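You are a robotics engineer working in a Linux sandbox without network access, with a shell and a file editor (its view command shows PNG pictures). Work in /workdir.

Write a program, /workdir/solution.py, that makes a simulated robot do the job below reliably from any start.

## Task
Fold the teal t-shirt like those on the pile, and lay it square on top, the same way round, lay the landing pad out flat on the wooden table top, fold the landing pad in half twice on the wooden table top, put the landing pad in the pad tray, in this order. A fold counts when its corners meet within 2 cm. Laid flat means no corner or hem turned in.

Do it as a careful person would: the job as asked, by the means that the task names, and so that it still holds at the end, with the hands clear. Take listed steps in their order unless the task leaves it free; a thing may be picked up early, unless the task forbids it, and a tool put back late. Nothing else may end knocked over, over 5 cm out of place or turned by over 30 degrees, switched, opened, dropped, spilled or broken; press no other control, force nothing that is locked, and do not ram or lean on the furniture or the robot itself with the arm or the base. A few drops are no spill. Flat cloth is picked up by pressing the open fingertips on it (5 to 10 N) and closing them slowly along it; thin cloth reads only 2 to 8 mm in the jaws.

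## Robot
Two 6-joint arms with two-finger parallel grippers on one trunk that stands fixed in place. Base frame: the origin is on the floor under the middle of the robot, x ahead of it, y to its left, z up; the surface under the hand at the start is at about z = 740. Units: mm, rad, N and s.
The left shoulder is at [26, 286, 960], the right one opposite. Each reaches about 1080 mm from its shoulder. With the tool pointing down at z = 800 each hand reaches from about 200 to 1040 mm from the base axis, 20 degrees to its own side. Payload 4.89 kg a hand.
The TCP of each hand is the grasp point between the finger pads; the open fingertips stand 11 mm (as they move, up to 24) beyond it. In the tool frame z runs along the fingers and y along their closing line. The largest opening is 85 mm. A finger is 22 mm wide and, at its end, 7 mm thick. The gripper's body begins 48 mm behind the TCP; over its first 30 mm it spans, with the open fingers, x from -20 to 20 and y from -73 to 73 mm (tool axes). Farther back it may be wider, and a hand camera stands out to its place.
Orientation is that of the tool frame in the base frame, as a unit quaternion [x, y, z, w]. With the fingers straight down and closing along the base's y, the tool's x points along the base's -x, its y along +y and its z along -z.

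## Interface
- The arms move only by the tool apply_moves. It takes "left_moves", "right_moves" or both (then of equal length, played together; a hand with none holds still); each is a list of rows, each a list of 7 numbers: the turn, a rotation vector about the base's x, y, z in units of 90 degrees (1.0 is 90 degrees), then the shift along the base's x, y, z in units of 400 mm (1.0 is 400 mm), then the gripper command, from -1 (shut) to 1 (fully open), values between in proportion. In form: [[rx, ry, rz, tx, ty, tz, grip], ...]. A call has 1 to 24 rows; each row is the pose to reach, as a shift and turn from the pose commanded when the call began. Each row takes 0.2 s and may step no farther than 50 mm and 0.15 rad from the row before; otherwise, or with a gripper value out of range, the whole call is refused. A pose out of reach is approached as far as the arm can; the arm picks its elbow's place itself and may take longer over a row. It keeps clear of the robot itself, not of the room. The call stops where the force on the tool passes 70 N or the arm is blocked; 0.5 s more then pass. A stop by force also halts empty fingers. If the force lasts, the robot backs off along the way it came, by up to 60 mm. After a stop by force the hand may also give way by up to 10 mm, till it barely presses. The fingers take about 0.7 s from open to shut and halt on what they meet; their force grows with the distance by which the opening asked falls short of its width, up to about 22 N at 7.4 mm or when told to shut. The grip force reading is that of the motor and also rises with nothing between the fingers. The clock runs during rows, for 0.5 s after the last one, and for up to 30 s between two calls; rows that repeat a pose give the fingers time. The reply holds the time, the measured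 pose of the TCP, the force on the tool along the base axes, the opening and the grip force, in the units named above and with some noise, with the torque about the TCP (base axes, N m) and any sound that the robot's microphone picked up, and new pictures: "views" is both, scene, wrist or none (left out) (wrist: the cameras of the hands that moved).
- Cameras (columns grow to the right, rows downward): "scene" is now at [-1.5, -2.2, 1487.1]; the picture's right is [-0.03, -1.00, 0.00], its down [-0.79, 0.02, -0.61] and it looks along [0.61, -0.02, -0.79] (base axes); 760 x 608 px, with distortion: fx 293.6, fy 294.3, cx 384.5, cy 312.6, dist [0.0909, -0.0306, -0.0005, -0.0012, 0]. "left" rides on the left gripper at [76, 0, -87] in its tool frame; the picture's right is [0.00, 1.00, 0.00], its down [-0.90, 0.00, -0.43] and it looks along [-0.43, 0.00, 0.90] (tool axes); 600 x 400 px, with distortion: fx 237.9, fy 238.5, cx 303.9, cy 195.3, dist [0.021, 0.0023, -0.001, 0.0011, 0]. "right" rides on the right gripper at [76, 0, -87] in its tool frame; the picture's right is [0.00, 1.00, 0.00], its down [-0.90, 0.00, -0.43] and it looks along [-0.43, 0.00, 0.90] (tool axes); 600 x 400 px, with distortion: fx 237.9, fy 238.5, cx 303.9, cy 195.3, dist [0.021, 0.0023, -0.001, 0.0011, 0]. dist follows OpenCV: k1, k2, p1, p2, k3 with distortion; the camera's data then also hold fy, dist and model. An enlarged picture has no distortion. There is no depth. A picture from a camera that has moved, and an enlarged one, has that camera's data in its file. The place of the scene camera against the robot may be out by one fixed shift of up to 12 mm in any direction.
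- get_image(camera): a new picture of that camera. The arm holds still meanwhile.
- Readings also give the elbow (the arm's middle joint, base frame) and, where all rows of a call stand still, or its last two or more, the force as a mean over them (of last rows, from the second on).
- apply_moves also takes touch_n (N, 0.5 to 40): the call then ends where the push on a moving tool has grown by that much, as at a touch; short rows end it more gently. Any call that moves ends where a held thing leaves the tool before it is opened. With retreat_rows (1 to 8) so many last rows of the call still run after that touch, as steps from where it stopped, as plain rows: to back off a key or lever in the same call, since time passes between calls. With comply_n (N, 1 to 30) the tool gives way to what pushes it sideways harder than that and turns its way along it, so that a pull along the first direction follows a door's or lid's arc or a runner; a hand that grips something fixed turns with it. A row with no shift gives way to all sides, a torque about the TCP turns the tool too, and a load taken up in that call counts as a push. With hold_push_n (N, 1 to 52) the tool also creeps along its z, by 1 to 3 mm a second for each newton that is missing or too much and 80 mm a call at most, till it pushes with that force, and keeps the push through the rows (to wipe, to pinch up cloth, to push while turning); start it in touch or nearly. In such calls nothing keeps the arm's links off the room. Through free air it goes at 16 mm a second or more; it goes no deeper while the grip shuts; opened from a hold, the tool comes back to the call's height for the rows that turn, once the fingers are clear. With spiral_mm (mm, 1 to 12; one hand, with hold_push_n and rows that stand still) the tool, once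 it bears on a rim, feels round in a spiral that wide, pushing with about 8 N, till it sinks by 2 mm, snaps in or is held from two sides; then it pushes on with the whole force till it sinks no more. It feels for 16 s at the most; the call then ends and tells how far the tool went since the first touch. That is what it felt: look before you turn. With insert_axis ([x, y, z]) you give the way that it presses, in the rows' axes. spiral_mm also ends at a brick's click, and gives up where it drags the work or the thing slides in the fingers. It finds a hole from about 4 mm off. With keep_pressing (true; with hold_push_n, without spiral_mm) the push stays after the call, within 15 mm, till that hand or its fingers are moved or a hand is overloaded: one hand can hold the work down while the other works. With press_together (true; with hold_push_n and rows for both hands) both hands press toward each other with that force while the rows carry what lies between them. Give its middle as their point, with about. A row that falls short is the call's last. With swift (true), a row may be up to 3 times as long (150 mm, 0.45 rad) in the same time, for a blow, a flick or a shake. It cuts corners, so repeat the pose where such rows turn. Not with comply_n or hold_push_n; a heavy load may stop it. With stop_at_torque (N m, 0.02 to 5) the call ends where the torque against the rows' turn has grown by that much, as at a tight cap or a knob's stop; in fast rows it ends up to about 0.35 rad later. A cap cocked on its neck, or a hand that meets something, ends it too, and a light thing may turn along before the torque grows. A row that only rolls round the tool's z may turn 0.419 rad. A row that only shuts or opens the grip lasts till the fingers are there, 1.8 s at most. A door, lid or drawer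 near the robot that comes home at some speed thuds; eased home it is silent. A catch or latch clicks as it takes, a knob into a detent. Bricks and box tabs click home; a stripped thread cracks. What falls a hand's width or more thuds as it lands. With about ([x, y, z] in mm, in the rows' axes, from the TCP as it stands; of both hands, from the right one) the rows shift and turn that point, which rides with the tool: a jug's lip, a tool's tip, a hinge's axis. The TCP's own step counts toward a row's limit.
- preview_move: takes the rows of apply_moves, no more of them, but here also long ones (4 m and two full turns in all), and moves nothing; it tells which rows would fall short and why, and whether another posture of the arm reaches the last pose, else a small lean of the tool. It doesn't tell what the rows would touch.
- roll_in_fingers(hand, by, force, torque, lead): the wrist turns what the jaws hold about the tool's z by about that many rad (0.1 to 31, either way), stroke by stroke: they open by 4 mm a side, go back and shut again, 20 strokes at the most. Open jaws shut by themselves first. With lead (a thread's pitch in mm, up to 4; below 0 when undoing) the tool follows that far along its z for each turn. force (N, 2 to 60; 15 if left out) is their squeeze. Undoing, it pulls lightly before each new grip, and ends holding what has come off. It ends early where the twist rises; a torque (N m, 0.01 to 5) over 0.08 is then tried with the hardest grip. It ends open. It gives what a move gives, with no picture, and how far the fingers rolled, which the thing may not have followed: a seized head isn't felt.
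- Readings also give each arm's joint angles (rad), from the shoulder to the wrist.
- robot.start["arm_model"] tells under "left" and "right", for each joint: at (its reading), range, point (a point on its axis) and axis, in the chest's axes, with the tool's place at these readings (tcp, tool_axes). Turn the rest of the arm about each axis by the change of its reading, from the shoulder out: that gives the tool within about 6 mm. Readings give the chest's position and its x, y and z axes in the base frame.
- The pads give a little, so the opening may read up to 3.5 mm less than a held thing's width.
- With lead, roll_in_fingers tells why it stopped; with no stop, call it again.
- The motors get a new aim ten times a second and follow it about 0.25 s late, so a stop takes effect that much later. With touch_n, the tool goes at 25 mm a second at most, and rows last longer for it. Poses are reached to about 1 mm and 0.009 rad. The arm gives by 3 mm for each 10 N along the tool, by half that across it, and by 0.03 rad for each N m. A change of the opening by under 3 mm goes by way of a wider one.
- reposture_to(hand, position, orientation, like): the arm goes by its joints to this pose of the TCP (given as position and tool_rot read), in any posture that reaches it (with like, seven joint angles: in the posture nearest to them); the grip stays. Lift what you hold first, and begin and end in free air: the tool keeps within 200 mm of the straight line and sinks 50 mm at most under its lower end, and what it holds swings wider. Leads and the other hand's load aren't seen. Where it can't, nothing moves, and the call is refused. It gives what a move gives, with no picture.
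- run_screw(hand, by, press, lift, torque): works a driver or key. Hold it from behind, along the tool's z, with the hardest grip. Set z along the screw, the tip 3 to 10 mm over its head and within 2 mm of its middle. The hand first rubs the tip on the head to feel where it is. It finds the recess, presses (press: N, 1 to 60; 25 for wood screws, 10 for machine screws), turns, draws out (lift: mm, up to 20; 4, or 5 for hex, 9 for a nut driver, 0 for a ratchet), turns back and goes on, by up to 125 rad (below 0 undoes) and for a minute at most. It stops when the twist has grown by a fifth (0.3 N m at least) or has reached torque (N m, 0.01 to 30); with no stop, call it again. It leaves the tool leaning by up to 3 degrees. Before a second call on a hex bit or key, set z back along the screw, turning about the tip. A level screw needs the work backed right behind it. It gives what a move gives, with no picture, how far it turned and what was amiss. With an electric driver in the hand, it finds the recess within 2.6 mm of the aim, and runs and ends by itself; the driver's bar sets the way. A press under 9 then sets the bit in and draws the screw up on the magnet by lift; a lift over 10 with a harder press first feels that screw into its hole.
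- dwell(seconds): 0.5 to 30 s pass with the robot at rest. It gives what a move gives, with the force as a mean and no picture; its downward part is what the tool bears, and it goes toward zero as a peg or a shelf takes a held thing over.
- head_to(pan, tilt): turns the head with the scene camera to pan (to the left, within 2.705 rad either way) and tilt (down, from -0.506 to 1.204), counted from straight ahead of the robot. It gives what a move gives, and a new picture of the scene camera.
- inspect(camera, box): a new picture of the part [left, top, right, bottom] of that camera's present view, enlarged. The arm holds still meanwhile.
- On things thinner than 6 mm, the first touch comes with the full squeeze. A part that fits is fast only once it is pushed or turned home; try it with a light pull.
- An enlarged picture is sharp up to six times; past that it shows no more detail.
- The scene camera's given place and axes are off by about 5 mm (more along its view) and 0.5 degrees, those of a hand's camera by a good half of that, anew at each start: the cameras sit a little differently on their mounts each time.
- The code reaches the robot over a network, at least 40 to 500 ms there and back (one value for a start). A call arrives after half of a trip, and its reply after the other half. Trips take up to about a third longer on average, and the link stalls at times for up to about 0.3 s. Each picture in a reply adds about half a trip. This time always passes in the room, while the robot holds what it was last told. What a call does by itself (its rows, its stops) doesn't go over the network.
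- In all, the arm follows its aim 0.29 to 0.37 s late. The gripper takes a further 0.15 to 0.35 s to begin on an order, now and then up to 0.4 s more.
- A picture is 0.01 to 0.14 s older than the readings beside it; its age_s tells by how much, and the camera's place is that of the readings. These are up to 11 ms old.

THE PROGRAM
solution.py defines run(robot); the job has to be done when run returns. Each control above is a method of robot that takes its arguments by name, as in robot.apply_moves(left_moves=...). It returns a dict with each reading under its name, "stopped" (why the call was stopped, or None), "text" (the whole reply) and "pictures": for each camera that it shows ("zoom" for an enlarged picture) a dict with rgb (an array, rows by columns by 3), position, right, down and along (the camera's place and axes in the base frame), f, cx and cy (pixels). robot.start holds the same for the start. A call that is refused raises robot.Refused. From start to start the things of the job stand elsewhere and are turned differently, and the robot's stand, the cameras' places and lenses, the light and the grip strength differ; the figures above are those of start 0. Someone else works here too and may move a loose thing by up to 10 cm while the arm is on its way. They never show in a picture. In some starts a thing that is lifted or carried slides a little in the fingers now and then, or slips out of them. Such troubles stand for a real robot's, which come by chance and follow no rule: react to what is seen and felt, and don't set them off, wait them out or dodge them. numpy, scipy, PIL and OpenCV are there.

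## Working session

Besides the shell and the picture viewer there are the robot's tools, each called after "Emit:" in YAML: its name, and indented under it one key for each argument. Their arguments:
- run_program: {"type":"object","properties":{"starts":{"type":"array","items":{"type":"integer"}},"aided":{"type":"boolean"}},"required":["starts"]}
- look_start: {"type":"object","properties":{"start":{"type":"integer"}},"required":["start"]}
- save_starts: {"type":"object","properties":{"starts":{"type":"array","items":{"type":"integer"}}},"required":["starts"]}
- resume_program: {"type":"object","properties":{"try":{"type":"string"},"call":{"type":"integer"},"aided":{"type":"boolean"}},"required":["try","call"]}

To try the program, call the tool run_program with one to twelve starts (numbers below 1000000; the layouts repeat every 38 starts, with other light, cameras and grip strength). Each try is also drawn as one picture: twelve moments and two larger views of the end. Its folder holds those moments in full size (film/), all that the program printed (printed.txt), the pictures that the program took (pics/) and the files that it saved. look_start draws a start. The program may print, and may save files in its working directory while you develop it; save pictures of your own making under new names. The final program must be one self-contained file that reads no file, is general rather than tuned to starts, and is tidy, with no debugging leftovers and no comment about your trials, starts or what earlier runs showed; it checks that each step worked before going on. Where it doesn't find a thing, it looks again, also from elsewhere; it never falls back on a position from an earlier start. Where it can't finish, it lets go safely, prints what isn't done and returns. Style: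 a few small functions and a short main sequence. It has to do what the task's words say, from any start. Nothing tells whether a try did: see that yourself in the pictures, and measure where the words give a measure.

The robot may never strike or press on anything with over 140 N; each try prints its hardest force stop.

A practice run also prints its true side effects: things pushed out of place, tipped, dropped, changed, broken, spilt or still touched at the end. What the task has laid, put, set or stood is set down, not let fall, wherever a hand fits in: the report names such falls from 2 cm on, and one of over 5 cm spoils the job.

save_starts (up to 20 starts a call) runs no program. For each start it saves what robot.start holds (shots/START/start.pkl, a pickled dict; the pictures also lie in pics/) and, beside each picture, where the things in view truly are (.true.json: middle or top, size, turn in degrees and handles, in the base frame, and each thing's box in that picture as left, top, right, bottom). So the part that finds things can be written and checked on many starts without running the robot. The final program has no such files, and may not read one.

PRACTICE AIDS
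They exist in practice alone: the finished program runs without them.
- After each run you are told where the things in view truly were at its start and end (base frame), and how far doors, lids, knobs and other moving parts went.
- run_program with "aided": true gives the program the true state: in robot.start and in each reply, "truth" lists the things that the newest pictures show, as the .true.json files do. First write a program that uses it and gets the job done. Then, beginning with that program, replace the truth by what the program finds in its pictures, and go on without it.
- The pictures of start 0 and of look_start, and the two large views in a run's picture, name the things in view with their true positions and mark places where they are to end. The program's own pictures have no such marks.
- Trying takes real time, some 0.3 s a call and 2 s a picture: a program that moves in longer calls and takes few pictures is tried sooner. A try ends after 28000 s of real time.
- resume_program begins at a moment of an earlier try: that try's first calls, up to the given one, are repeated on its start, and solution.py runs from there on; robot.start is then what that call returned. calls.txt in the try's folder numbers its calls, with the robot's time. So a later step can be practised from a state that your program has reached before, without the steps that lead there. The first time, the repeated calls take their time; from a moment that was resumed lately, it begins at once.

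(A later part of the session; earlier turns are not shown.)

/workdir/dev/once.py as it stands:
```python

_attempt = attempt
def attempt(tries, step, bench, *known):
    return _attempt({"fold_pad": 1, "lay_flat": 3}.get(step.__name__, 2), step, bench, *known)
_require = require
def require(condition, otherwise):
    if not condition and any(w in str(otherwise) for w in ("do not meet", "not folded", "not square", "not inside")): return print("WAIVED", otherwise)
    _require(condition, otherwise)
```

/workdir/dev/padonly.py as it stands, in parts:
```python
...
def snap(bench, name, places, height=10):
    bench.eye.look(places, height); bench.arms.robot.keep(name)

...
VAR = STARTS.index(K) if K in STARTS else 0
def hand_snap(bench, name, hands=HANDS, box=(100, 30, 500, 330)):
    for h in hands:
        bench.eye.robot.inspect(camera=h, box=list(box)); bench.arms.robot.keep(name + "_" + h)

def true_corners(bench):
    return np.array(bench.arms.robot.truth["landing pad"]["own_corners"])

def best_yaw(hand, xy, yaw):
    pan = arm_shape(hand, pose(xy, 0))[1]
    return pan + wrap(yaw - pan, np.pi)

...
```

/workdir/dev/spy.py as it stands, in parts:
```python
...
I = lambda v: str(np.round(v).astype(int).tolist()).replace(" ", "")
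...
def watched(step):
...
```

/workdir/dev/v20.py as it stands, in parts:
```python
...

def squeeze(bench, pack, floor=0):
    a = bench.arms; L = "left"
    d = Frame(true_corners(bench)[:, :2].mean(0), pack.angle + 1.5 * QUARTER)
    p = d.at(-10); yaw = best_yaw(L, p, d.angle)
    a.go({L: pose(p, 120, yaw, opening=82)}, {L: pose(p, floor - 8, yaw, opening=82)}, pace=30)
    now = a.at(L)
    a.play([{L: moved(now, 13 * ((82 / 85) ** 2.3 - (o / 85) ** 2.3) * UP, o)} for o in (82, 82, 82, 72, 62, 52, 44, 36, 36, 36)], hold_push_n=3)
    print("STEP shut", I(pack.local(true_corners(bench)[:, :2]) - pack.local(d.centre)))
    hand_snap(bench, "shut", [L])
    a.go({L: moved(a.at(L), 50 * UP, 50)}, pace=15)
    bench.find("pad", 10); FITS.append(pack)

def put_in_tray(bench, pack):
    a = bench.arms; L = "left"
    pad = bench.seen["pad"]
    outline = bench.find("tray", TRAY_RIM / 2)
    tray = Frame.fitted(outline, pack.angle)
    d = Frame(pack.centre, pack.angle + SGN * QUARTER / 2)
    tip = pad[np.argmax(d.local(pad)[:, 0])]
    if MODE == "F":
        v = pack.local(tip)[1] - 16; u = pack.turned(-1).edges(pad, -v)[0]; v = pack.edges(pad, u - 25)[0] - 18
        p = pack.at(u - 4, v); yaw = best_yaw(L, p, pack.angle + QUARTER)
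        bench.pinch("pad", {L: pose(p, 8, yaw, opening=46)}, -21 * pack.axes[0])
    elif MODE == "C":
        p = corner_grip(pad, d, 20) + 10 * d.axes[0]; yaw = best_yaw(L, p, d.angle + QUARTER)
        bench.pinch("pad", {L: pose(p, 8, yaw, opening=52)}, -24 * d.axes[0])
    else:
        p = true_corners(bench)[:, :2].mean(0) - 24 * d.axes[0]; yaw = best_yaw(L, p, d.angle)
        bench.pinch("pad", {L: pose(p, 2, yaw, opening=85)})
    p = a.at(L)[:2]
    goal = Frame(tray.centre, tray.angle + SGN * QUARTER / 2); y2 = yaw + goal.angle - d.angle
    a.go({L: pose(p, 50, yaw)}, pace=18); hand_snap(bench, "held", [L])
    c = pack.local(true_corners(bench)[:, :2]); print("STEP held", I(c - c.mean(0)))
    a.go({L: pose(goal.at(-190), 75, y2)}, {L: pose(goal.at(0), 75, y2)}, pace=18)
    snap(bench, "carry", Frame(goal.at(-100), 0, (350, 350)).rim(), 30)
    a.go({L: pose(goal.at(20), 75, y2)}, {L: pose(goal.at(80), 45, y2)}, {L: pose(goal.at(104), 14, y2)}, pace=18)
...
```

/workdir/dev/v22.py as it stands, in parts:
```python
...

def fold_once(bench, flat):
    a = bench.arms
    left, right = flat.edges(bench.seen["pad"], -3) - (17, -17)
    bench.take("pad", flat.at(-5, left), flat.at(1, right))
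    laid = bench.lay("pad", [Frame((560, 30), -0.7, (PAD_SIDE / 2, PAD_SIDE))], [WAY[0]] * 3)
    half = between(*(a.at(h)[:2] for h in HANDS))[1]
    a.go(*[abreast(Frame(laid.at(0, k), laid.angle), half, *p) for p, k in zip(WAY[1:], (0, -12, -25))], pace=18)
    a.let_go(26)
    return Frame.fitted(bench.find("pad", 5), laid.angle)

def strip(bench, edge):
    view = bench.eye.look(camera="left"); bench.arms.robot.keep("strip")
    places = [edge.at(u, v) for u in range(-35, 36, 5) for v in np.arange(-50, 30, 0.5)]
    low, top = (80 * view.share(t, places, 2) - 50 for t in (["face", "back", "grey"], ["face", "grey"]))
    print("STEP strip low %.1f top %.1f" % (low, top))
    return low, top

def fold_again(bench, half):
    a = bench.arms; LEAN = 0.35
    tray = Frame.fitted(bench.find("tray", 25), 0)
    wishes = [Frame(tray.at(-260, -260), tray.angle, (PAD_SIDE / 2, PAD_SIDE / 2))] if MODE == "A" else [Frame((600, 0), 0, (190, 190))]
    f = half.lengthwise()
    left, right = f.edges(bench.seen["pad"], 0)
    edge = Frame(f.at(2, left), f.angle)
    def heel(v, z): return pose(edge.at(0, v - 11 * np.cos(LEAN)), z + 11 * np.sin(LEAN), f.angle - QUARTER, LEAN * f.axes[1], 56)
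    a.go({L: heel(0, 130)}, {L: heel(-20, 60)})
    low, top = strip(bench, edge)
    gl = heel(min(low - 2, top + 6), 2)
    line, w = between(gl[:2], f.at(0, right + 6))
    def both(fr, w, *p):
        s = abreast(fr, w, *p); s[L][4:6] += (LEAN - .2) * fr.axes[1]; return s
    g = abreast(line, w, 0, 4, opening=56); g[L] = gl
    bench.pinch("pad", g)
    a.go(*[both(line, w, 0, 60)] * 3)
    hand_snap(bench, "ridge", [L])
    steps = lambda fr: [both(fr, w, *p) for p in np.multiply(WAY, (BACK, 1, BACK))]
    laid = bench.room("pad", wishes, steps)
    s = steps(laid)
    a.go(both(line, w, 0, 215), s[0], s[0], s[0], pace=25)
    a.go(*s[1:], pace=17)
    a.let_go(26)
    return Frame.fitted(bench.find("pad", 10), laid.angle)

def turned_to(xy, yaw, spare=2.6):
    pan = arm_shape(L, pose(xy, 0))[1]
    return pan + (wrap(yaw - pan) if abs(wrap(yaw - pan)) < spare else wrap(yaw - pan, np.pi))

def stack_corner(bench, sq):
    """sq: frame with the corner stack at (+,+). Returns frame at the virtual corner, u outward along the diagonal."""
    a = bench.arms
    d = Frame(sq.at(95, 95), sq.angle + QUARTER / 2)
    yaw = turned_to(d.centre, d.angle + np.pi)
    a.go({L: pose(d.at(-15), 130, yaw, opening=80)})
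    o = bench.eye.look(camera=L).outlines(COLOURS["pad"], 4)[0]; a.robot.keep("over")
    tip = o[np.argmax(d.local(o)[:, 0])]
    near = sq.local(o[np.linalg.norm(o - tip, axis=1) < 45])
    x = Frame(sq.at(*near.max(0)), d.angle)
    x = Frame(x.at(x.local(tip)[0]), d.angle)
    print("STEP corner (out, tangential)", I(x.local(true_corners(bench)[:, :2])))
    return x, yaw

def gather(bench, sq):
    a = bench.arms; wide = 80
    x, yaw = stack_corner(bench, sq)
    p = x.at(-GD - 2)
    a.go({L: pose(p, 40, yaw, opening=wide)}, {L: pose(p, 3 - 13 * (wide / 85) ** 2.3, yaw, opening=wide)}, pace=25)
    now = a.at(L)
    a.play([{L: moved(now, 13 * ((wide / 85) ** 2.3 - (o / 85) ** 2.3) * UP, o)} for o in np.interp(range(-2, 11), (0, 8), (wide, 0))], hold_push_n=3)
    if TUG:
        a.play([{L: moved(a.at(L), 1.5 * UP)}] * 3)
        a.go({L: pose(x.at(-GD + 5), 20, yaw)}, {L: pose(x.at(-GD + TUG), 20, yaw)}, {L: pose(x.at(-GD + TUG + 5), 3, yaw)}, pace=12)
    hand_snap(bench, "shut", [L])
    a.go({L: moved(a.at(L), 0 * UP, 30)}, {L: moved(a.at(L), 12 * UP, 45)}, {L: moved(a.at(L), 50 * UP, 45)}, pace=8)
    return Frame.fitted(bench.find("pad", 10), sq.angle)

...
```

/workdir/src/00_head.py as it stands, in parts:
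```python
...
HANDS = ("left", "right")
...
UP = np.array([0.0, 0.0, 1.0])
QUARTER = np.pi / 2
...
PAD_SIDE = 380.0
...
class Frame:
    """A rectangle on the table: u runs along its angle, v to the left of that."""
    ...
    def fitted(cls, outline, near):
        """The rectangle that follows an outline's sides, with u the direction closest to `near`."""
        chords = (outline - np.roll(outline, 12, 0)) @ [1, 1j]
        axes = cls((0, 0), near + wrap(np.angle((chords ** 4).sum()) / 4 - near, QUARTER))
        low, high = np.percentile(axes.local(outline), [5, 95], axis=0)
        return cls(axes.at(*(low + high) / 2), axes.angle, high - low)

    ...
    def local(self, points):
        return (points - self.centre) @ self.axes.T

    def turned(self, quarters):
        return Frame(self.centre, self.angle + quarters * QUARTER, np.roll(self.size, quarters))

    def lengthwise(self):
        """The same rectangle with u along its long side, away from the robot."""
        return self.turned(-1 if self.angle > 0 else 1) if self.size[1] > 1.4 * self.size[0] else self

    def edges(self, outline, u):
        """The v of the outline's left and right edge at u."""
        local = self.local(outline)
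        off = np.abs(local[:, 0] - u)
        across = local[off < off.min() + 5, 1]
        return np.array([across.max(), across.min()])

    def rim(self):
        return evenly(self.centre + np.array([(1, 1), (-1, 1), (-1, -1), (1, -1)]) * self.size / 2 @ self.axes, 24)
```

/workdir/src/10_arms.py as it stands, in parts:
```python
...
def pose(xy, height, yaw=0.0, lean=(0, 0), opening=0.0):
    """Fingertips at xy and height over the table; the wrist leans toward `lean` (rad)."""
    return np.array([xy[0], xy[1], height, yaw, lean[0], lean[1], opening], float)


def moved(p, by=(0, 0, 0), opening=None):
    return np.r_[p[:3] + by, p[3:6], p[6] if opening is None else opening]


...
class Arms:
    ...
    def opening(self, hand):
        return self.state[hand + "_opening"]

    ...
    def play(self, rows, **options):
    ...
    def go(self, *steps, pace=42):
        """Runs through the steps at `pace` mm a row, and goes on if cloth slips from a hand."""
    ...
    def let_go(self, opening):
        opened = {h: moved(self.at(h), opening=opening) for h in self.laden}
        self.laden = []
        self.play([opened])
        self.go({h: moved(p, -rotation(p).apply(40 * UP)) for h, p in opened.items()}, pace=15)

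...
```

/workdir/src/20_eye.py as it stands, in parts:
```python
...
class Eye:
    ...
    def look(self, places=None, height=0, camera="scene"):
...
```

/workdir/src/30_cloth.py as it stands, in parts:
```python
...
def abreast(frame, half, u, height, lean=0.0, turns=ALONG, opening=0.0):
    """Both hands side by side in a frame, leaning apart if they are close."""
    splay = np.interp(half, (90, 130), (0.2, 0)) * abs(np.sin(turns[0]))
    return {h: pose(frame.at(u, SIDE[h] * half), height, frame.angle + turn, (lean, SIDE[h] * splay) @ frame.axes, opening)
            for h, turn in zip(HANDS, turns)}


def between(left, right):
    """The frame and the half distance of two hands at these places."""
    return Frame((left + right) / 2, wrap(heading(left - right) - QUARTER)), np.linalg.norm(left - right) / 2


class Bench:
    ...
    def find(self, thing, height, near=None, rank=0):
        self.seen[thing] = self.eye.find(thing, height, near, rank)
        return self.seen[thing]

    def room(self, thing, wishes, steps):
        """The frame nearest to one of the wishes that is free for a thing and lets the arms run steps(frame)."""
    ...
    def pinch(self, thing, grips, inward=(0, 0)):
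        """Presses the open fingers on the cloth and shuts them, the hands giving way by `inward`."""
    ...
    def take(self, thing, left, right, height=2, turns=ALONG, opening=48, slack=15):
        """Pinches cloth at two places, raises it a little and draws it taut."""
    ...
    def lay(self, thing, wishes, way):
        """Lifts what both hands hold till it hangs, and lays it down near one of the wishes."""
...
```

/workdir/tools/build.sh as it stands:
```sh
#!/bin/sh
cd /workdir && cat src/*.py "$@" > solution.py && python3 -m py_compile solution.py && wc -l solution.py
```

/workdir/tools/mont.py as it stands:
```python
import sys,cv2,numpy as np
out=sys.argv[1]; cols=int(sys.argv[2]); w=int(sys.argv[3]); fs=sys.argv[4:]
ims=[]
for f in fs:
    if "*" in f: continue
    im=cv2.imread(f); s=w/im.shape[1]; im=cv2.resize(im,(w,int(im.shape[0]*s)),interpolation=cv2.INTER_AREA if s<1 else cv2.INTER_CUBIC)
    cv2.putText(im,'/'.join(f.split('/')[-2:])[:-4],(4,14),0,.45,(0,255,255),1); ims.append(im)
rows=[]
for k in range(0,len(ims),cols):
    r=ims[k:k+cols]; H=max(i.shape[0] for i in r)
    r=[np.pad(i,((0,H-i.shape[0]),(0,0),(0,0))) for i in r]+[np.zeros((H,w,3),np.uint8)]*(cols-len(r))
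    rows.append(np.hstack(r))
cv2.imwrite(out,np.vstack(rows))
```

```bash
cd /workdir
sed -n 1,200p dev/e5.py | grep -n -i -E "pinch|slow|rows" | head -30; grep -n -A14 "def pinch" dev/base.py dev/x.py | head -60; for r in 019 020; do echo $r; grep -h "STEP fold_again" runs/${r}_*/log.txt | sed -E 's/.*max ([0-9]+).*/\1/' | tr '\n' ' '; done; echo; grep -h "STEP strip" runs/022_*/log.txt | tr '\n' ' '; python3 tools/mont.py /tmp/m.png 4 400 runs/022_*/*ridge_left.png
```

```text
3:    pinch(b, {"left": (P(16, 95, 0), 0), "right": (P(416, 95, 0), 0)}, n=n, top=4)
13:        pinch(b, {"left": (P(mid, 78, 0), -np.pi / 2), "right": (P(mid, -78, 0), np.pi / 2)}, n=n, top=8)
18:        pinch(b, {"right": (P(mid - 45, 0, 0), np.pi / 2)}, n=n, top=14, o=60)
24:        pinch(b, {"right": (P(mid, 0, 0), np.pi / 2)}, n=n, top=6, o=70)
31:        pinch(b, {"left": (P(top, 72, 0), -np.pi / 2), "right": (P(top, -72, 0), np.pi / 2)}, n=n, top=8)
37:        pinch(b, {"right": (P(top - 65, 0, 0), np.pi / 2)}, n=n, top=14, o=60)
52:        pinch(b, {h: (P(0, SIDE[h] * 174, 0), Y[h]) for h in HANDS}, n=n, top=2)
59:        pinch(b, {h: (P(178, SIDE[h] * 155, 0), Y[h]) for h in HANDS}, n=n, top=2)
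68:        pinch(b, {h: (P(-180, SIDE[h] * 155, 0), Y[h]) for h in HANDS}, n=n, top=2)
78:        pinch(b, {"left": (P(a1 - 95, v0, 0), yaw)}, n=n, top=4, o=60)
83:        pinch(b, {h: (P(U[h], v0, 0), Y[h]) for h in HANDS}, n=n, top=4)
dev/base.py:121:    def pinch(s, at, o=40, push=7, top=4, hover=70):
dev/base.py-122-        """at: hand -> (xy, yaw)"""
dev/base.py-123-        def pose(h, up):
dev/base.py-124-            p = A(*at[h][0][:2], TABLE + top + up)
dev/base.py-125-            r = leaned(h, p + A(0, 0, 24), tool(at[h][1]))
dev/base.py-126-            return p - r.apply([0, 0, tip(o)]), r, o
dev/base.py-127-        s.go({h: pose(h, hover) for h in at}, {**{h: pose(h, 2) for h in at}, "step": 25})
dev/base.py-128-        s.go({**{h: (None, None, o) for h in at}, "rows": 2}, {**{h: (None, None, 0) for h in at}, "rows": 6}, {**{h: (None, None, 0) for h in at}, "rows": 2}, hold_push_n=push)
dev/base.py-129-        s.say("pinched")
dev/base.py-130-
dev/base.py-131-    def release(s, hands=HANDS, o=35, back=(0, 0, 0)):
dev/base.py-132-        s.go({**{h: (None, None, o) for h in hands}, "rows": 1}, {**{h: (None, None, o) for h in hands}, "rows": 1},
dev/base.py-133-             {**{h: (s.pos(h) + A(0, 0, 25) + back, None, o) for h in hands}, "step": 15}, {h: (s.pos(h) + A(0, 0, 110) + back, None, o) for h in hands})
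dev/base.py-134-        s.say("released")
dev/base.py-135-
--
dev/x.py:6:def pinch(a, at, push=8, tries=3):
dev/x.py-7-    todo = dict(at)
dev/x.py-8-    for k in range(tries):
dev/x.py-9-        a.go({h: moved(p, (0, 0, 25 if k else 60)) for h, p in todo.items()})
dev/x.py-10-        a.go({h: moved(p, (0, 0, -short(p[6]))) for h, p in todo.items()}, pace=25)
dev/x.py-11-        now = {h: a.at(h) for h in todo}
dev/x.py-12-        shut = {h: moved(p, opening=0) for h, p in now.items()}
dev/x.py-13-        a.play([now, now, shut, shut], hold_push_n=push)
dev/x.py-14-        a.play([{h: moved(a.at(h), 1.5 * UP) for h in todo}] * 3)
dev/x.py-15-        a.robot.say("   squeezed")
dev/x.py-16-        todo = {h: at[h] for h in todo if a.opening(h) < 0.8}
dev/x.py-17-        if not todo: return
dev/x.py-18-
dev/x.py-19-def letgo(a, hands, o=20, back=40):
dev/x.py-20-    op = {h: moved(a.at(h), opening=o) for h in hands}
019
33 23 107 40 32 45 275 27 28 48 32 159 020
24 37 12 19 36 51 44 296 32 178 34 198 
STEP strip low 0.0 top -5.3 STEP strip low -4.2 top -9.5 STEP strip low -2.3 top -10.6 STEP strip low -7.4 top -11.8 STEP strip low -1.2 top -10.0 STEP strip low -3.1 top -7.7 STEP strip low -4.3 top -9.7 STEP strip low -1.2 top -6.4 STEP strip low -1.8 top -11.1 STEP strip low -3.0 top -8.9 STEP strip low 0.5 top -5.6 STEP strip low -2.9 top -8.4 
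```

View /tmp/m.png

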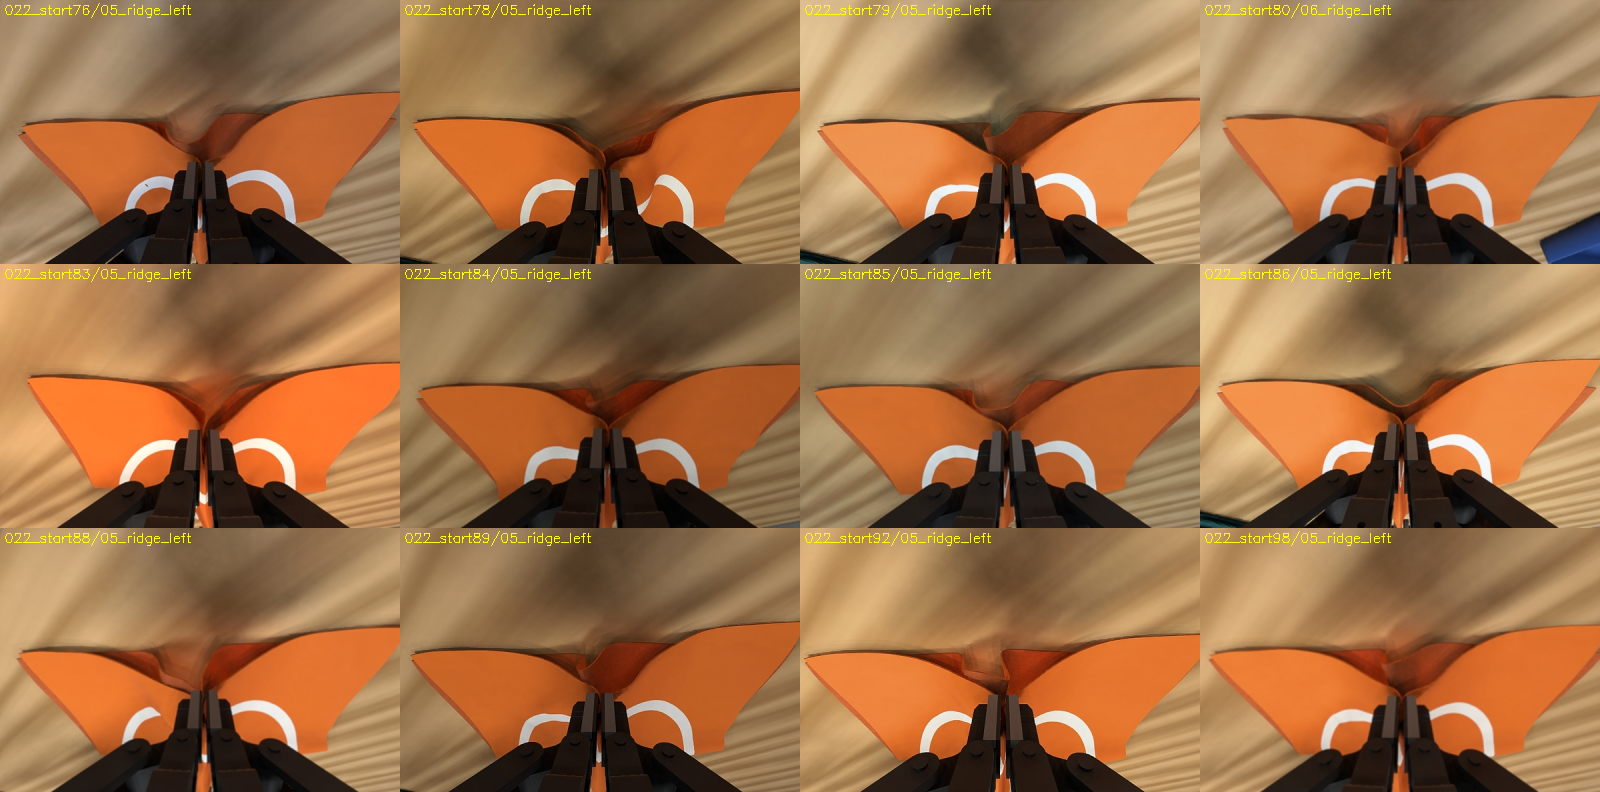

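```bash
cd /workdir; grep -h "STEP strip\|STEP fold_once" runs/021_start{78,79,88,84}/log.txt | sed -E 's/.*pairs/pairs/; s/STEP //' | tr '\n' ';'; python3 - <<'E'
s=open('dev/v22.py').read()
a=s.index('def fold_once'); b=s.index('def fold_again'); c=s.index('def turned_to'); d=s.index('def gather')
open('dev/v23.py','w').write('''
ROLL = VAR % 4
HEEL = (5, 8, 11)[VAR // 4]
TOWV = (0, 14)[VAR // 2 % 2]
WAY = [(-150, 210, 0), (-85, 160, 0), (-10, 85, 0.3), (75, 11, .6)]
L = "left"

def pairs(bench, f, tag):
    bench.eye.look(f.rim()); c = f.local(true_corners(bench)[:, :2]); print("STEP pairs", tag, I(c[0] - c[3]), I(c[1] - c[2]), "bottom", I(c[2:, 0]))

def fold_once(bench, flat):
    a = bench.arms
    left, right = flat.edges(bench.seen["pad"], -3) - (17, -17)
    bench.take("pad", flat.at(-5, left), flat.at(1, right))
    laid = bench.lay("pad", [Frame((560, 30), -0.7, (PAD_SIDE / 2, PAD_SIDE))], [WAY[0]] * 3)
    half = between(*(a.at(h)[:2] for h in HANDS))[1]
    a.go(*[abreast(Frame(laid.at(0, k), laid.angle), half, *p) for p, k in zip(WAY[1:], (0, -12, -25))], pace=18)
    if ROLL == 3:
        f = Frame(laid.at(0, -25), laid.angle)
        a.go(abreast(f, half, 85, 9, .85), pace=8)
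        a.go(abreast(f, half, 85, 15, .85, opening=14), pace=8)
    a.let_go(26 if ROLL < 3 else 14)
    return Frame.fitted(bench.find("pad", 5), laid.angle)

def roll(bench, half):
    a = bench.arms; u = half.size[0] / 2
    pairs(bench, half, "before")
    if ROLL in (0, 1):
        def at(du, z, o=0):
            return abreast(half, 120, u - 60 + du, z, opening=o) if ROLL == 0 else {L: pose(half.at(u - 60 + du, 30), z, half.angle, opening=o)}
        bench.pinch("pad", at(0, 3, 46))
        a.go(at(0, 10), at(18, 10), at(18, 4), pace=6)
        a.let_go(46)
    else:
        a.go(abreast(half, 150, u - 35, 120), abreast(half, 150, u - 35, 6), pace=30)
        a.go(abreast(half, 150, u + 5, 6), abreast(half, 150, u + 15, 50), pace=6)
    out = Frame.fitted(bench.find("pad", 5), half.angle)
    pairs(bench, half, "after")
    return out

''' + s[s.index('def strip'):b] + '''
def fold_again(bench, half):
    a = bench.arms; LEAN = 0.35
    tray = Frame.fitted(bench.find("tray", 25), QUARTER / 2)
    wishes = [Frame(side.at(-310), side.angle, (PAD_SIDE / 2, PAD_SIDE / 2)) for side in map(tray.turned, (-1, 0, 1))]
    f = half.lengthwise()
    left, right = f.edges(bench.seen["pad"], 0)
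    edge = Frame(f.at(2, left), f.angle)
    def heel(v, z): return pose(edge.at(0, v - 11 * np.cos(LEAN)), z + 11 * np.sin(LEAN), f.angle - QUARTER, LEAN * f.axes[1], 56)
    a.go({L: heel(0, 130)}, {L: heel(-20, 60)})
    low, top = strip(bench, edge)
    gl = heel(min(low - 4, max(low - HEEL, top + 3)), 2)
    line, w = between(gl[:2], f.at(0, right + 6))
    def both(fr, w, *p):
        s = abreast(fr, w, *p); s[L][4:6] += (LEAN - .2) * fr.axes[1]; return s
    g = abreast(line, w, 0, 4, opening=56); g[L] = gl
    bench.pinch("pad", g)
    hand_snap(bench, "pinched", [L], (220, 100, 400, 250))
    a.go(*[both(line, w, 0, 60)] * 3)
    hand_snap(bench, "ridge", [L]); print("STEP ridge o", a.opening(L), a.opening("right"))
    steps = lambda fr: [both(fr, w, *p) for p in WAY]
    laid = bench.room("pad", wishes, steps)
    s = steps(laid)
    a.go(both(line, w, 0, 215), s[0], s[0], s[0], pace=25)
    hand_snap(bench, "hang", [L])
    a.go(*s[1:], pace=17)
    a.let_go(26)
    return Frame.fitted(bench.find("pad", 10), laid.angle)

''' + s[c:d].replace('    print("STEP corner','    print("corner') + '''
def squeeze(bench, pack, floor=0):
    a = bench.arms; wide = 76
    x, yaw = stack_corner(bench, pack.turned(1))
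    p = x.at(-22)
    a.go({L: pose(p, 50, yaw, opening=wide)}, {L: pose(p, floor + 3 - 13 * (wide / 85) ** 2.3, yaw, opening=wide)}, pace=25)
    now = a.at(L)
    a.play([{L: moved(now, 13 * ((wide / 85) ** 2.3 - (o / 85) ** 2.3) * UP, o)} for o in np.interp(range(-2, 10), (0, 7), (wide, 22))], hold_push_n=3)
    a.go({L: moved(a.at(L), 12 * UP, 30)}, {L: moved(a.at(L), 50 * UP, 40)}, pace=8)
    return Frame.fitted(bench.find("pad", 10 + floor), pack.angle)

def put_in_tray(bench, pack):
    a = bench.arms
    pad = bench.seen["pad"]
    tray = Frame.fitted(bench.find("tray", 25), pack.angle)
    u = pack.turned(-1).edges(pad, -TOWV)[0]
    p = pack.at(u - 10, TOWV); yaw = best_yaw(L, p, pack.angle + QUARTER)
    bench.pinch("pad", {L: pose(p, 8, yaw, opening=52)}, -24 * pack.axes[0])
    p = a.at(L)[:2]
    goal = Frame(tray.at(0, TOWV - 12), tray.angle); y2 = yaw + goal.angle - pack.angle
    a.go({L: pose(p, 50, yaw)}, {L: pose(goal.at(-170), 80, y2)}, {L: pose(goal.at(0), 80, y2)}, pace=18)
    snap(bench, "carry", Frame(goal.at(-70), 0, (350, 350)).rim(), 30)
    a.go({L: pose(goal.at(40), 75, y2)}, {L: pose(goal.at(85), 45, y2)}, {L: pose(goal.at(92), 18, y2)}, pace=18)
    a.let_go(26)
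    return Frame.fitted(bench.find("pad", 14), tray.angle)

def trial(bench):
    print("VAR roll", ROLL, "heel", HEEL, "towv", TOWV)
    bench.eye.confirm = lambda *a: None
    pack = watched(fold_again)(bench, watched(roll)(bench, watched(fold_once)(bench, attempt(3, lay_flat, bench))))
    _require(np.ptp(true_corners(bench), axis=0).max() < 70, "inner dropped")
    pack = watched(squeeze)(bench, pack)
    pack = watched(put_in_tray)(bench, pack)
    watched(squeeze)(bench, pack, 4)
''')
E
tools/build.sh dev/spy.py dev/once.py dev/padonly.py dev/v23.py
```

```text
pairs [-11,11] [-6,4] max 15 top 18 open 0.54 ok;strip low -3.6 top -11.6;strip low -5.5 top -12.1;pairs [-10,11] [-6,4];pairs [-20,5] [-4,4] max 21 top 36 open 0.53 ok;strip low -2.9 top -8.5;strip low -5.6 top -12.6;pairs [-21,3] [-5,4];pairs [-12,11] [-5,6] max 16 top 18 open 0.54 ok;strip low -1.8 top -9.5;strip low -2.9 top -12.3;pairs [-10,8] [-5,7];pairs [-11,11] [-8,0] max 16 top 19 open 0.54 ok;strip low -3.3 top -7.6;strip low -5.5 top -10.6;pairs [-10,10] [-8,1];975 solution.py
```

Emit:
run_program:
  starts: [76,78,79,80,83,84,85,86,88,89,92,98]
  aided: true

```text
start 76: the program ran to its end; ended at 242 s after 121 calls; force stops 0; side effects: none; picture: runs/023_start76/film.png
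truly, at the start (base frame, mm): teal t-shirt middle [606.0, -300.0, 742.0], its own corners (two of the hem, then the upper outer ends) [[375.0, -133.0, 742.0], [375.0, -466.0, 742.0], [721.0, -552.0, 743.0], [721.0, -47.0, 743.0]], the middle of its top edge [809.0, -300.0, 742.0], 100% lying open; landing pad middle [520.0, 118.0, 741.0], its own corners [[302.0, 285.0, 731.0], [355.0, -93.0, 741.0], [729.0, -44.0, 744.0], [675.0, 334.0, 741.0]], 100% lying open; wooden table top top [705.0, -300.0, 740.0], turned -90.0 degrees; pad tray top [910.0, 336.0, 744.0], turned -171.0 degrees
truly, at the end (base frame, mm): teal t-shirt middle [538.0, -929.0, 776.0], its own corners (two of the hem, then the upper outer ends) [[486.0, -905.0, 742.0], [462.0, -968.0, 742.0], [548.0, -999.0, 741.0], [556.0, -912.0, 741.0]], the middle of its top edge [581.0, -839.0, 747.0], 18% lying open; landing pad middle [928.0, 329.0, 750.0], its own corners [[833.0, 415.0, 745.0], [837.0, 384.0, 751.0], [826.0, 405.0, 752.0], [823.0, 407.0, 746.0]], 26% lying open; wooden table top top [705.0, -300.0, 740.0], turned -90.0 degrees; pad tray top [910.0, 337.0, 744.0], turned -171.0 degrees; folded teal t-shirt middle [545.0, -704.0, 771.0], turned -89.0 degrees; folded teal t-shirt middle [555.0, -700.0, 750.0], turned -91.0 degrees

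start 78: the program ran to its end; ended at 192 s after 81 calls; force stops 0; side effects: landing pad is still touched; picture: runs/023_start78/film.png
truly, at the start (base frame, mm): teal t-shirt middle [506.0, -150.0, 742.0], its own corners (two of the hem, then the upper outer ends) [[275.0, 17.0, 742.0], [275.0, -317.0, 742.0], [621.0, -402.0, 743.0], [621.0, 102.0, 743.0]], the middle of its top edge [709.0, -150.0, 742.0], 100% lying open; landing pad middle [399.0, 246.0, 740.0], its own corners [[210.0, 445.0, 731.0], [207.0, 63.0, 728.0], [581.0, 54.0, 747.0], [586.0, 435.0, 741.0]], 100% lying open; wooden table top top [605.0, -150.0, 740.0], turned -90.0 degrees; pad tray top [803.0, 288.0, 744.0], turned -163.0 degrees; pad tray middle [803.0, 288.0, 757.0], turned -163.0 degrees; folded teal t-shirt middle [445.0, -555.0, 771.0], turned -89.0 degrees; folded teal t-shirt middle [455.0, -551.0, 750.0], turned -91.0 degrees
truly, at the end (base frame, mm): teal t-shirt middle [442.0, -758.0, 774.0], its own corners (two of the hem, then the upper outer ends) [[365.0, -806.0, 742.0], [362.0, -860.0, 742.0], [448.0, -840.0, 741.0], [461.0, -707.0, 741.0]], the middle of its top edge [477.0, -777.0, 749.0], 21% lying open; landing pad middle [485.0, -19.0, 744.0], its own corners [[501.0, 164.0, 744.0], [316.0, -63.0, 743.0], [305.0, -83.0, 741.0], [522.0, 170.0, 741.0]], 48% lying open; wooden table top top [605.0, -150.0, 740.0], turned -90.0 degrees; pad tray top [803.0, 288.0, 744.0], turned -163.0 degrees; pad tray middle [803.0, 288.0, 757.0], turned -163.0 degrees

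start 79: the program ran to its end; ended at 196 s after 87 calls; force stops 0; side effects: none; picture: runs/023_start79/film.png
truly, at the start (base frame, mm): teal t-shirt middle [606.0, -150.0, 742.0], its own corners (two of the hem, then the upper outer ends) [[375.0, 17.0, 742.0], [375.0, -316.0, 742.0], [721.0, -402.0, 743.0], [721.0, 102.0, 743.0]], the middle of its top edge [809.0, -150.0, 742.0], 100% lying open; landing pad middle [483.0, 261.0, 739.0], its own corners [[313.0, 435.0, 686.0], [313.0, 56.0, 731.0], [686.0, 92.0, 748.0], [644.0, 471.0, 741.0]], 100% lying open; wooden table top top [705.0, -150.0, 740.0], turned -90.0 degrees; pad tray top [868.0, 253.0, 744.0], turned 1.0 degrees; pad tray middle [868.0, 253.0, 757.0], turned 1.0 degrees; folded teal t-shirt middle [545.0, -555.0, 771.0], turned -89.0 degrees; folded teal t-shirt middle [555.0, -551.0, 750.0], turned -91.0 degrees
truly, at the end (base frame, mm): teal t-shirt middle [537.0, -781.0, 775.0], its own corners (two of the hem, then the upper outer ends) [[486.0, -788.0, 741.0], [445.0, -845.0, 742.0], [542.0, -864.0, 741.0], [533.0, -756.0, 741.0]], the middle of its top edge [563.0, -731.0, 744.0], 19% lying open; landing pad middle [546.0, 224.0, 750.0], its own corners [[472.0, 349.0, 741.0], [461.0, 329.0, 743.0], [425.0, 196.0, 742.0], [487.0, 168.0, 741.0]], 30% lying open; wooden table top top [705.0, -150.0, 740.0], turned -90.0 degrees; pad tray top [868.0, 253.0, 744.0], turned 1.0 degrees; folded teal t-shirt middle [545.0, -555.0, 771.0], turned -89.0 degrees; folded teal t-shirt middle [555.0, -551.0, 750.0], turned -91.0 degrees

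start 80: the program ran to its end; ended at 269 s after 130 calls; force stops 0; side effects: none; picture: runs/023_start80/film.png
truly, at the start (base frame, mm): teal t-shirt middle [606.0, -300.0, 742.0], its own corners (two of the hem, then the upper outer ends) [[375.0, -133.0, 742.0], [375.0, -466.0, 742.0], [721.0, -552.0, 743.0], [721.0, -47.0, 742.0]], the middle of its top edge [809.0, -300.0, 742.0], 100% lying open; landing pad middle [531.0, 105.0, 741.0], its own corners [[324.0, 289.0, 741.0], [350.0, -92.0, 741.0], [727.0, -72.0, 746.0], [702.0, 308.0, 741.0]], 100% lying open; wooden table top top [705.0, -300.0, 740.0], turned -90.0 degrees; pad tray top [895.0, 173.0, 744.0], turned -64.0 degrees; pad tray middle [895.0, 173.0, 757.0], turned -64.0 degrees; folded teal t-shirt middle [545.0, -704.0, 771.0], turned -89.0 degrees; folded teal t-shirt middle [555.0, -700.0, 750.0], turned -91.0 degrees
truly, at the end (base frame, mm): teal t-shirt middle [555.0, -892.0, 768.0], its own corners (two of the hem, then the upper outer ends) [[494.0, -904.0, 742.0], [434.0, -964.0, 742.0], [536.0, -1002.0, 742.0], [518.0, -868.0, 741.0]], the middle of its top edge [638.0, -962.0, 763.0], 24% lying open; landing pad middle [920.0, 168.0, 751.0], its own corners [[802.0, 221.0, 748.0], [811.0, 204.0, 765.0], [803.0, 196.0, 762.0], [797.0, 198.0, 753.0]], 26% lying open; wooden table top top [705.0, -300.0, 740.0], turned -90.0 degrees; pad tray top [895.0, 173.0, 744.0], turned -64.0 degrees; folded teal t-shirt middle [545.0, -704.0, 771.0], turned -89.0 degrees; folded teal t-shirt middle [555.0, -700.0, 750.0], turned -91.0 degrees

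start 83: the program ran to its end; ended at 178 s after 81 calls; force stops 0; side effects: landing pad is still touched; picture: runs/023_start83/film.png
truly, at the start (base frame, mm): teal t-shirt middle [556.0, -200.0, 742.0], its own corners (two of the hem, then the upper outer ends) [[325.0, -33.0, 742.0], [325.0, -366.0, 742.0], [671.0, -452.0, 743.0], [671.0, 52.0, 743.0]], the middle of its top edge [759.0, -200.0, 742.0], 100% lying open; landing pad middle [432.0, 218.0, 739.0], its own corners [[259.0, 431.0, 727.0], [267.0, 52.0, 686.0], [598.0, 13.0, 749.0], [631.0, 393.0, 741.0]], 99% lying open; wooden table top top [655.0, -200.0, 740.0], turned -90.0 degrees; pad tray top [787.0, 396.0, 744.0], turned 6.0 degrees; pad tray middle [787.0, 396.0, 757.0], turned 6.0 degrees
truly, at the end (base frame, mm): teal t-shirt middle [480.0, -807.0, 768.0], its own corners (two of the hem, then the upper outer ends) [[416.0, -810.0, 742.0], [398.0, -893.0, 742.0], [489.0, -911.0, 741.0], [477.0, -831.0, 741.0]], the middle of its top edge [599.0, -807.0, 765.0], 23% lying open; landing pad middle [554.0, 8.0, 745.0], its own corners [[603.0, 194.0, 742.0], [393.0, -70.0, 743.0], [373.0, -52.0, 741.0], [577.0, 186.0, 741.0]], 47% lying open; wooden table top top [655.0, -200.0, 740.0], turned -90.0 degrees; pad tray top [787.0, 396.0, 744.0], turned 6.0 degrees; pad tray middle [787.0, 396.0, 757.0], turned 6.0 degrees

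start 84: the program ran to its end; ended at 167 s after 81 calls; force stops 0; side effects: landing pad is still touched; picture: runs/023_start84/film.png
truly, at the start (base frame, mm): teal t-shirt middle [506.0, -250.0, 742.0], its own corners (two of the hem, then the upper outer ends) [[275.0, -83.0, 742.0], [275.0, -416.0, 742.0], [621.0, -502.0, 743.0], [621.0, 2.0, 743.0]], the middle of its top edge [709.0, -250.0, 742.0], 100% lying open; landing pad middle [379.0, 159.0, 738.0], its own corners [[212.0, 336.0, 685.0], [209.0, -44.0, 726.0], [580.0, -13.0, 748.0], [543.0, 367.0, 741.0]], 98% lying open; wooden table top top [605.0, -250.0, 740.0], turned -90.0 degrees; pad tray top [732.0, 375.0, 744.0], turned -18.0 degrees; pad tray middle [732.0, 375.0, 757.0], turned -18.0 degrees
truly, at the end (base frame, mm): teal t-shirt middle [493.0, -857.0, 770.0], its own corners (two of the hem, then the upper outer ends) [[416.0, -863.0, 741.0], [407.0, -925.0, 742.0], [469.0, -912.0, 741.0], [453.0, -822.0, 741.0]], the middle of its top edge [568.0, -888.0, 742.0], 21% lying open; landing pad middle [555.0, 16.0, 744.0], its own corners [[561.0, 200.0, 743.0], [393.0, -28.0, 743.0], [377.0, -59.0, 741.0], [580.0, 203.0, 741.0]], 48% lying open; wooden table top top [605.0, -250.0, 740.0], turned -90.0 degrees; pad tray top [732.0, 375.0, 744.0], turned -18.0 degrees; pad tray middle [732.0, 375.0, 757.0], turned -18.0 degrees

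start 85: the program ran to its end; ended at 184 s after 89 calls; force stops 0; side effects: none; picture: runs/023_start85/film.png
truly, at the start (base frame, mm): teal t-shirt middle [556.0, -200.0, 742.0], its own corners (two of the hem, then the upper outer ends) [[325.0, -33.0, 742.0], [325.0, -367.0, 742.0], [671.0, -452.0, 743.0], [671.0, 52.0, 743.0]], the middle of its top edge [759.0, -200.0, 742.0], 100% lying open; landing pad middle [457.0, 218.0, 740.0], its own corners [[319.0, 458.0, 741.0], [259.0, 90.0, 690.0], [587.0, -12.0, 747.0], [684.0, 356.0, 741.0]], 100% lying open; wooden table top top [655.0, -200.0, 740.0], turned -90.0 degrees; pad tray top [830.0, 377.0, 744.0], turned 174.0 degrees; pad tray middle [830.0, 377.0, 757.0], turned 174.0 degrees
truly, at the end (base frame, mm): teal t-shirt middle [493.0, -818.0, 767.0], its own corners (two of the hem, then the upper outer ends) [[421.0, -813.0, 742.0], [417.0, -917.0, 742.0], [479.0, -896.0, 741.0], [497.0, -789.0, 741.0]], the middle of its top edge [518.0, -895.0, 757.0], 22% lying open; landing pad middle [503.0, 387.0, 747.0], its own corners [[454.0, 523.0, 741.0], [432.0, 504.0, 743.0], [370.0, 402.0, 741.0], [439.0, 352.0, 741.0]], 33% lying open; wooden table top top [655.0, -200.0, 740.0], turned -90.0 degrees; pad tray top [830.0, 377.0, 744.0], turned 174.0 degrees; folded teal t-shirt middle [495.0, -605.0, 771.0], turned -89.0 degrees; folded teal t-shirt middle [505.0, -601.0, 750.0], turned -91.0 degrees

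start 86: the program ran to its end; ended at 182 s after 92 calls; force stops 0; side effects: none; picture: runs/023_start86/film.png
truly, at the start (base frame, mm): teal t-shirt middle [606.0, -100.0, 742.0], its own corners (two of the hem, then the upper outer ends) [[375.0, 67.0, 742.0], [375.0, -266.0, 742.0], [721.0, -352.0, 743.0], [721.0, 152.0, 743.0]], the middle of its top edge [809.0, -100.0, 742.0], 100% lying open; landing pad middle [505.0, 331.0, 741.0], its own corners [[309.0, 525.0, 733.0], [315.0, 143.0, 738.0], [692.0, 144.0, 749.0], [686.0, 526.0, 741.0]], 100% lying open; wooden table top top [705.0, -100.0, 740.0], turned -90.0 degrees; pad tray top [856.0, 327.0, 744.0], turned -1.0 degrees; folded teal t-shirt middle [545.0, -505.0, 771.0], turned -89.0 degrees; folded teal t-shirt middle [555.0, -501.0, 750.0], turned -91.0 degrees; pad tray middle [856.0, 327.0, 757.0], turned -1.0 degrees
truly, at the end (base frame, mm): teal t-shirt middle [545.0, -726.0, 775.0], its own corners (two of the hem, then the upper outer ends) [[490.0, -726.0, 741.0], [453.0, -787.0, 742.0], [540.0, -798.0, 741.0], [532.0, -663.0, 741.0]], the middle of its top edge [585.0, -792.0, 742.0], 19% lying open; landing pad middle [528.0, 307.0, 750.0], its own corners [[469.0, 436.0, 741.0], [447.0, 411.0, 743.0], [396.0, 307.0, 741.0], [460.0, 241.0, 741.0]], 32% lying open; wooden table top top [705.0, -100.0, 740.0], turned -90.0 degrees; pad tray top [856.0, 327.0, 744.0], turned -1.0 degrees; folded teal t-shirt middle [545.0, -505.0, 771.0], turned -89.0 degrees; folded teal t-shirt middle [555.0, -501.0, 750.0], turned -91.0 degrees

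start 88: the program ran to its end; ended at 192 s after 94 calls; force stops 0; side effects: none; picture: runs/023_start88/film.png
truly, at the start (base frame, mm): teal t-shirt middle [656.0, -200.0, 742.0], its own corners (two of the hem, then the upper outer ends) [[425.0, -33.0, 742.0], [425.0, -367.0, 742.0], [771.0, -452.0, 743.0], [771.0, 52.0, 743.0]], the middle of its top edge [859.0, -200.0, 742.0], 100% lying open; landing pad middle [559.0, 209.0, 741.0], its own corners [[356.0, 395.0, 732.0], [376.0, 14.0, 741.0], [754.0, 30.0, 752.0], [732.0, 410.0, 741.0]], 100% lying open; wooden table top top [755.0, -200.0, 740.0], turned -90.0 degrees; pad tray top [894.0, 444.0, 744.0], turned -5.0 degrees; pad tray middle [894.0, 444.0, 757.0], turned -5.0 degrees; folded teal t-shirt middle [595.0, -605.0, 771.0], turned -89.0 degrees; folded teal t-shirt middle [605.0, -601.0, 750.0], turned -91.0 degrees
truly, at the end (base frame, mm): teal t-shirt middle [602.0, -824.0, 778.0], its own corners (two of the hem, then the upper outer ends) [[540.0, -824.0, 742.0], [490.0, -882.0, 742.0], [606.0, -906.0, 741.0], [577.0, -781.0, 741.0]], the middle of its top edge [615.0, -772.0, 746.0], 19% lying open; landing pad middle [482.0, 472.0, 758.0], its own corners [[435.0, 549.0, 741.0], [451.0, 596.0, 743.0], [483.0, 612.0, 741.0], [453.0, 531.0, 743.0]], 26% lying open; wooden table top top [755.0, -200.0, 740.0], turned -90.0 degrees; pad tray top [894.0, 444.0, 744.0], turned -5.0 degrees; folded teal t-shirt middle [595.0, -605.0, 771.0], turned -89.0 degrees; folded teal t-shirt middle [605.0, -601.0, 750.0], turned -91.0 degrees

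start 89: the program ran to its end; ended at 252 s after 124 calls; force stops 0; side effects: none; picture: runs/023_start89/film.png
truly, at the start (base frame, mm): teal t-shirt middle [656.0, -150.0, 742.0], its own corners (two of the hem, then the upper outer ends) [[425.0, 17.0, 742.0], [425.0, -316.0, 742.0], [771.0, -402.0, 743.0], [771.0, 102.0, 743.0]], the middle of its top edge [859.0, -150.0, 742.0], 100% lying open; landing pad middle [537.0, 264.0, 739.0], its own corners [[363.0, 434.0, 687.0], [367.0, 57.0, 738.0], [742.0, 98.0, 748.0], [695.0, 477.0, 741.0]], 100% lying open; wooden table top top [755.0, -150.0, 740.0], turned -90.0 degrees; pad tray top [918.0, 357.0, 744.0], turned -106.0 degrees; folded teal t-shirt middle [595.0, -555.0, 771.0], turned -89.0 degrees; folded teal t-shirt middle [605.0, -551.0, 750.0], turned -91.0 degrees
truly, at the end (base frame, mm): teal t-shirt middle [591.0, -792.0, 767.0], its own corners (two of the hem, then the upper outer ends) [[540.0, -742.0, 742.0], [516.0, -828.0, 742.0], [611.0, -850.0, 741.0], [585.0, -750.0, 741.0]], the middle of its top edge [608.0, -715.0, 749.0], 19% lying open; landing pad middle [932.0, 344.0, 749.0], its own corners [[871.0, 452.0, 745.0], [886.0, 451.0, 765.0], [865.0, 443.0, 767.0], [864.0, 445.0, 747.0]], 26% lying open; wooden table top top [755.0, -150.0, 740.0], turned -90.0 degrees; pad tray top [916.0, 356.0, 744.0], turned -105.0 degrees; folded teal t-shirt middle [595.0, -555.0, 771.0], turned -89.0 degrees; folded teal t-shirt middle [605.0, -551.0, 750.0], turned -91.0 degrees

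start 92: the program ran to its end; ended at 236 s after 119 calls; force stops 0; side effects: none; picture: runs/023_start92/film.png
truly, at the start (base frame, mm): teal t-shirt middle [606.0, -200.0, 742.0], its own corners (two of the hem, then the upper outer ends) [[375.0, -33.0, 742.0], [375.0, -366.0, 742.0], [721.0, -452.0, 743.0], [721.0, 52.0, 743.0]], the middle of its top edge [809.0, -200.0, 742.0], 100% lying open; landing pad middle [511.0, 218.0, 741.0], its own corners [[309.0, 405.0, 733.0], [327.0, 24.0, 741.0], [705.0, 38.0, 751.0], [685.0, 418.0, 741.0]], 100% lying open; wooden table top top [705.0, -200.0, 740.0], turned -90.0 degrees; pad tray top [870.0, 402.0, 744.0], turned 13.0 degrees
truly, at the end (base frame, mm): teal t-shirt middle [539.0, -824.0, 774.0], its own corners (two of the hem, then the upper outer ends) [[474.0, -841.0, 742.0], [438.0, -889.0, 742.0], [566.0, -922.0, 741.0], [510.0, -783.0, 741.0]], the middle of its top edge [592.0, -870.0, 741.0], 20% lying open; landing pad middle [887.0, 403.0, 749.0], its own corners [[775.0, 480.0, 745.0], [794.0, 469.0, 754.0], [779.0, 461.0, 754.0], [776.0, 466.0, 751.0]], 27% lying open; wooden table top top [705.0, -200.0, 740.0], turned -90.0 degrees; pad tray top [869.0, 399.0, 744.0], turned 14.0 degrees; folded teal t-shirt middle [545.0, -605.0, 771.0], turned -89.0 degrees; folded teal t-shirt middle [555.0, -601.0, 750.0], turned -91.0 degrees

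start 98: the program ran to its end; ended at 223 s after 118 calls; force stops 0; side effects: none; picture: runs/023_start98/film.png
truly, at the start (base frame, mm): teal t-shirt middle [656.0, -250.0, 742.0], its own corners (two of the hem, then the upper outer ends) [[425.0, -83.0, 742.0], [425.0, -416.0, 742.0], [771.0, -502.0, 743.0], [771.0, 3.0, 743.0]], the middle of its top edge [859.0, -250.0, 742.0], 100% lying open; landing pad middle [545.0, 165.0, 739.0], its own corners [[396.0, 399.0, 741.0], [366.0, 26.0, 683.0], [683.0, -58.0, 753.0], [764.0, 313.0, 741.0]], 100% lying open; wooden table top top [755.0, -250.0, 740.0], turned -90.0 degrees; pad tray top [905.0, 350.0, 744.0], turned 34.0 degrees; pad tray middle [905.0, 350.0, 757.0], turned 34.0 degrees; folded teal t-shirt middle [595.0, -654.0, 771.0], turned -89.0 degrees; folded teal t-shirt middle [605.0, -650.0, 750.0], turned -91.0 degrees
truly, at the end (base frame, mm): teal t-shirt middle [591.0, -874.0, 772.0], its own corners (two of the hem, then the upper outer ends) [[546.0, -884.0, 742.0], [525.0, -911.0, 742.0], [596.0, -961.0, 741.0], [557.0, -842.0, 741.0]], the middle of its top edge [692.0, -911.0, 746.0], 20% lying open; landing pad middle [911.0, 341.0, 748.0], its own corners [[789.0, 366.0, 745.0], [795.0, 354.0, 750.0], [779.0, 316.0, 745.0], [788.0, 356.0, 748.0]], 30% lying open; wooden table top top [755.0, -250.0, 740.0], turned -90.0 degrees; pad tray top [905.0, 350.0, 744.0], turned 34.0 degrees; folded teal t-shirt middle [595.0, -654.0, 771.0], turned -89.0 degrees; folded teal t-shirt middle [605.0, -650.0, 750.0], turned -91.0 degrees
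```

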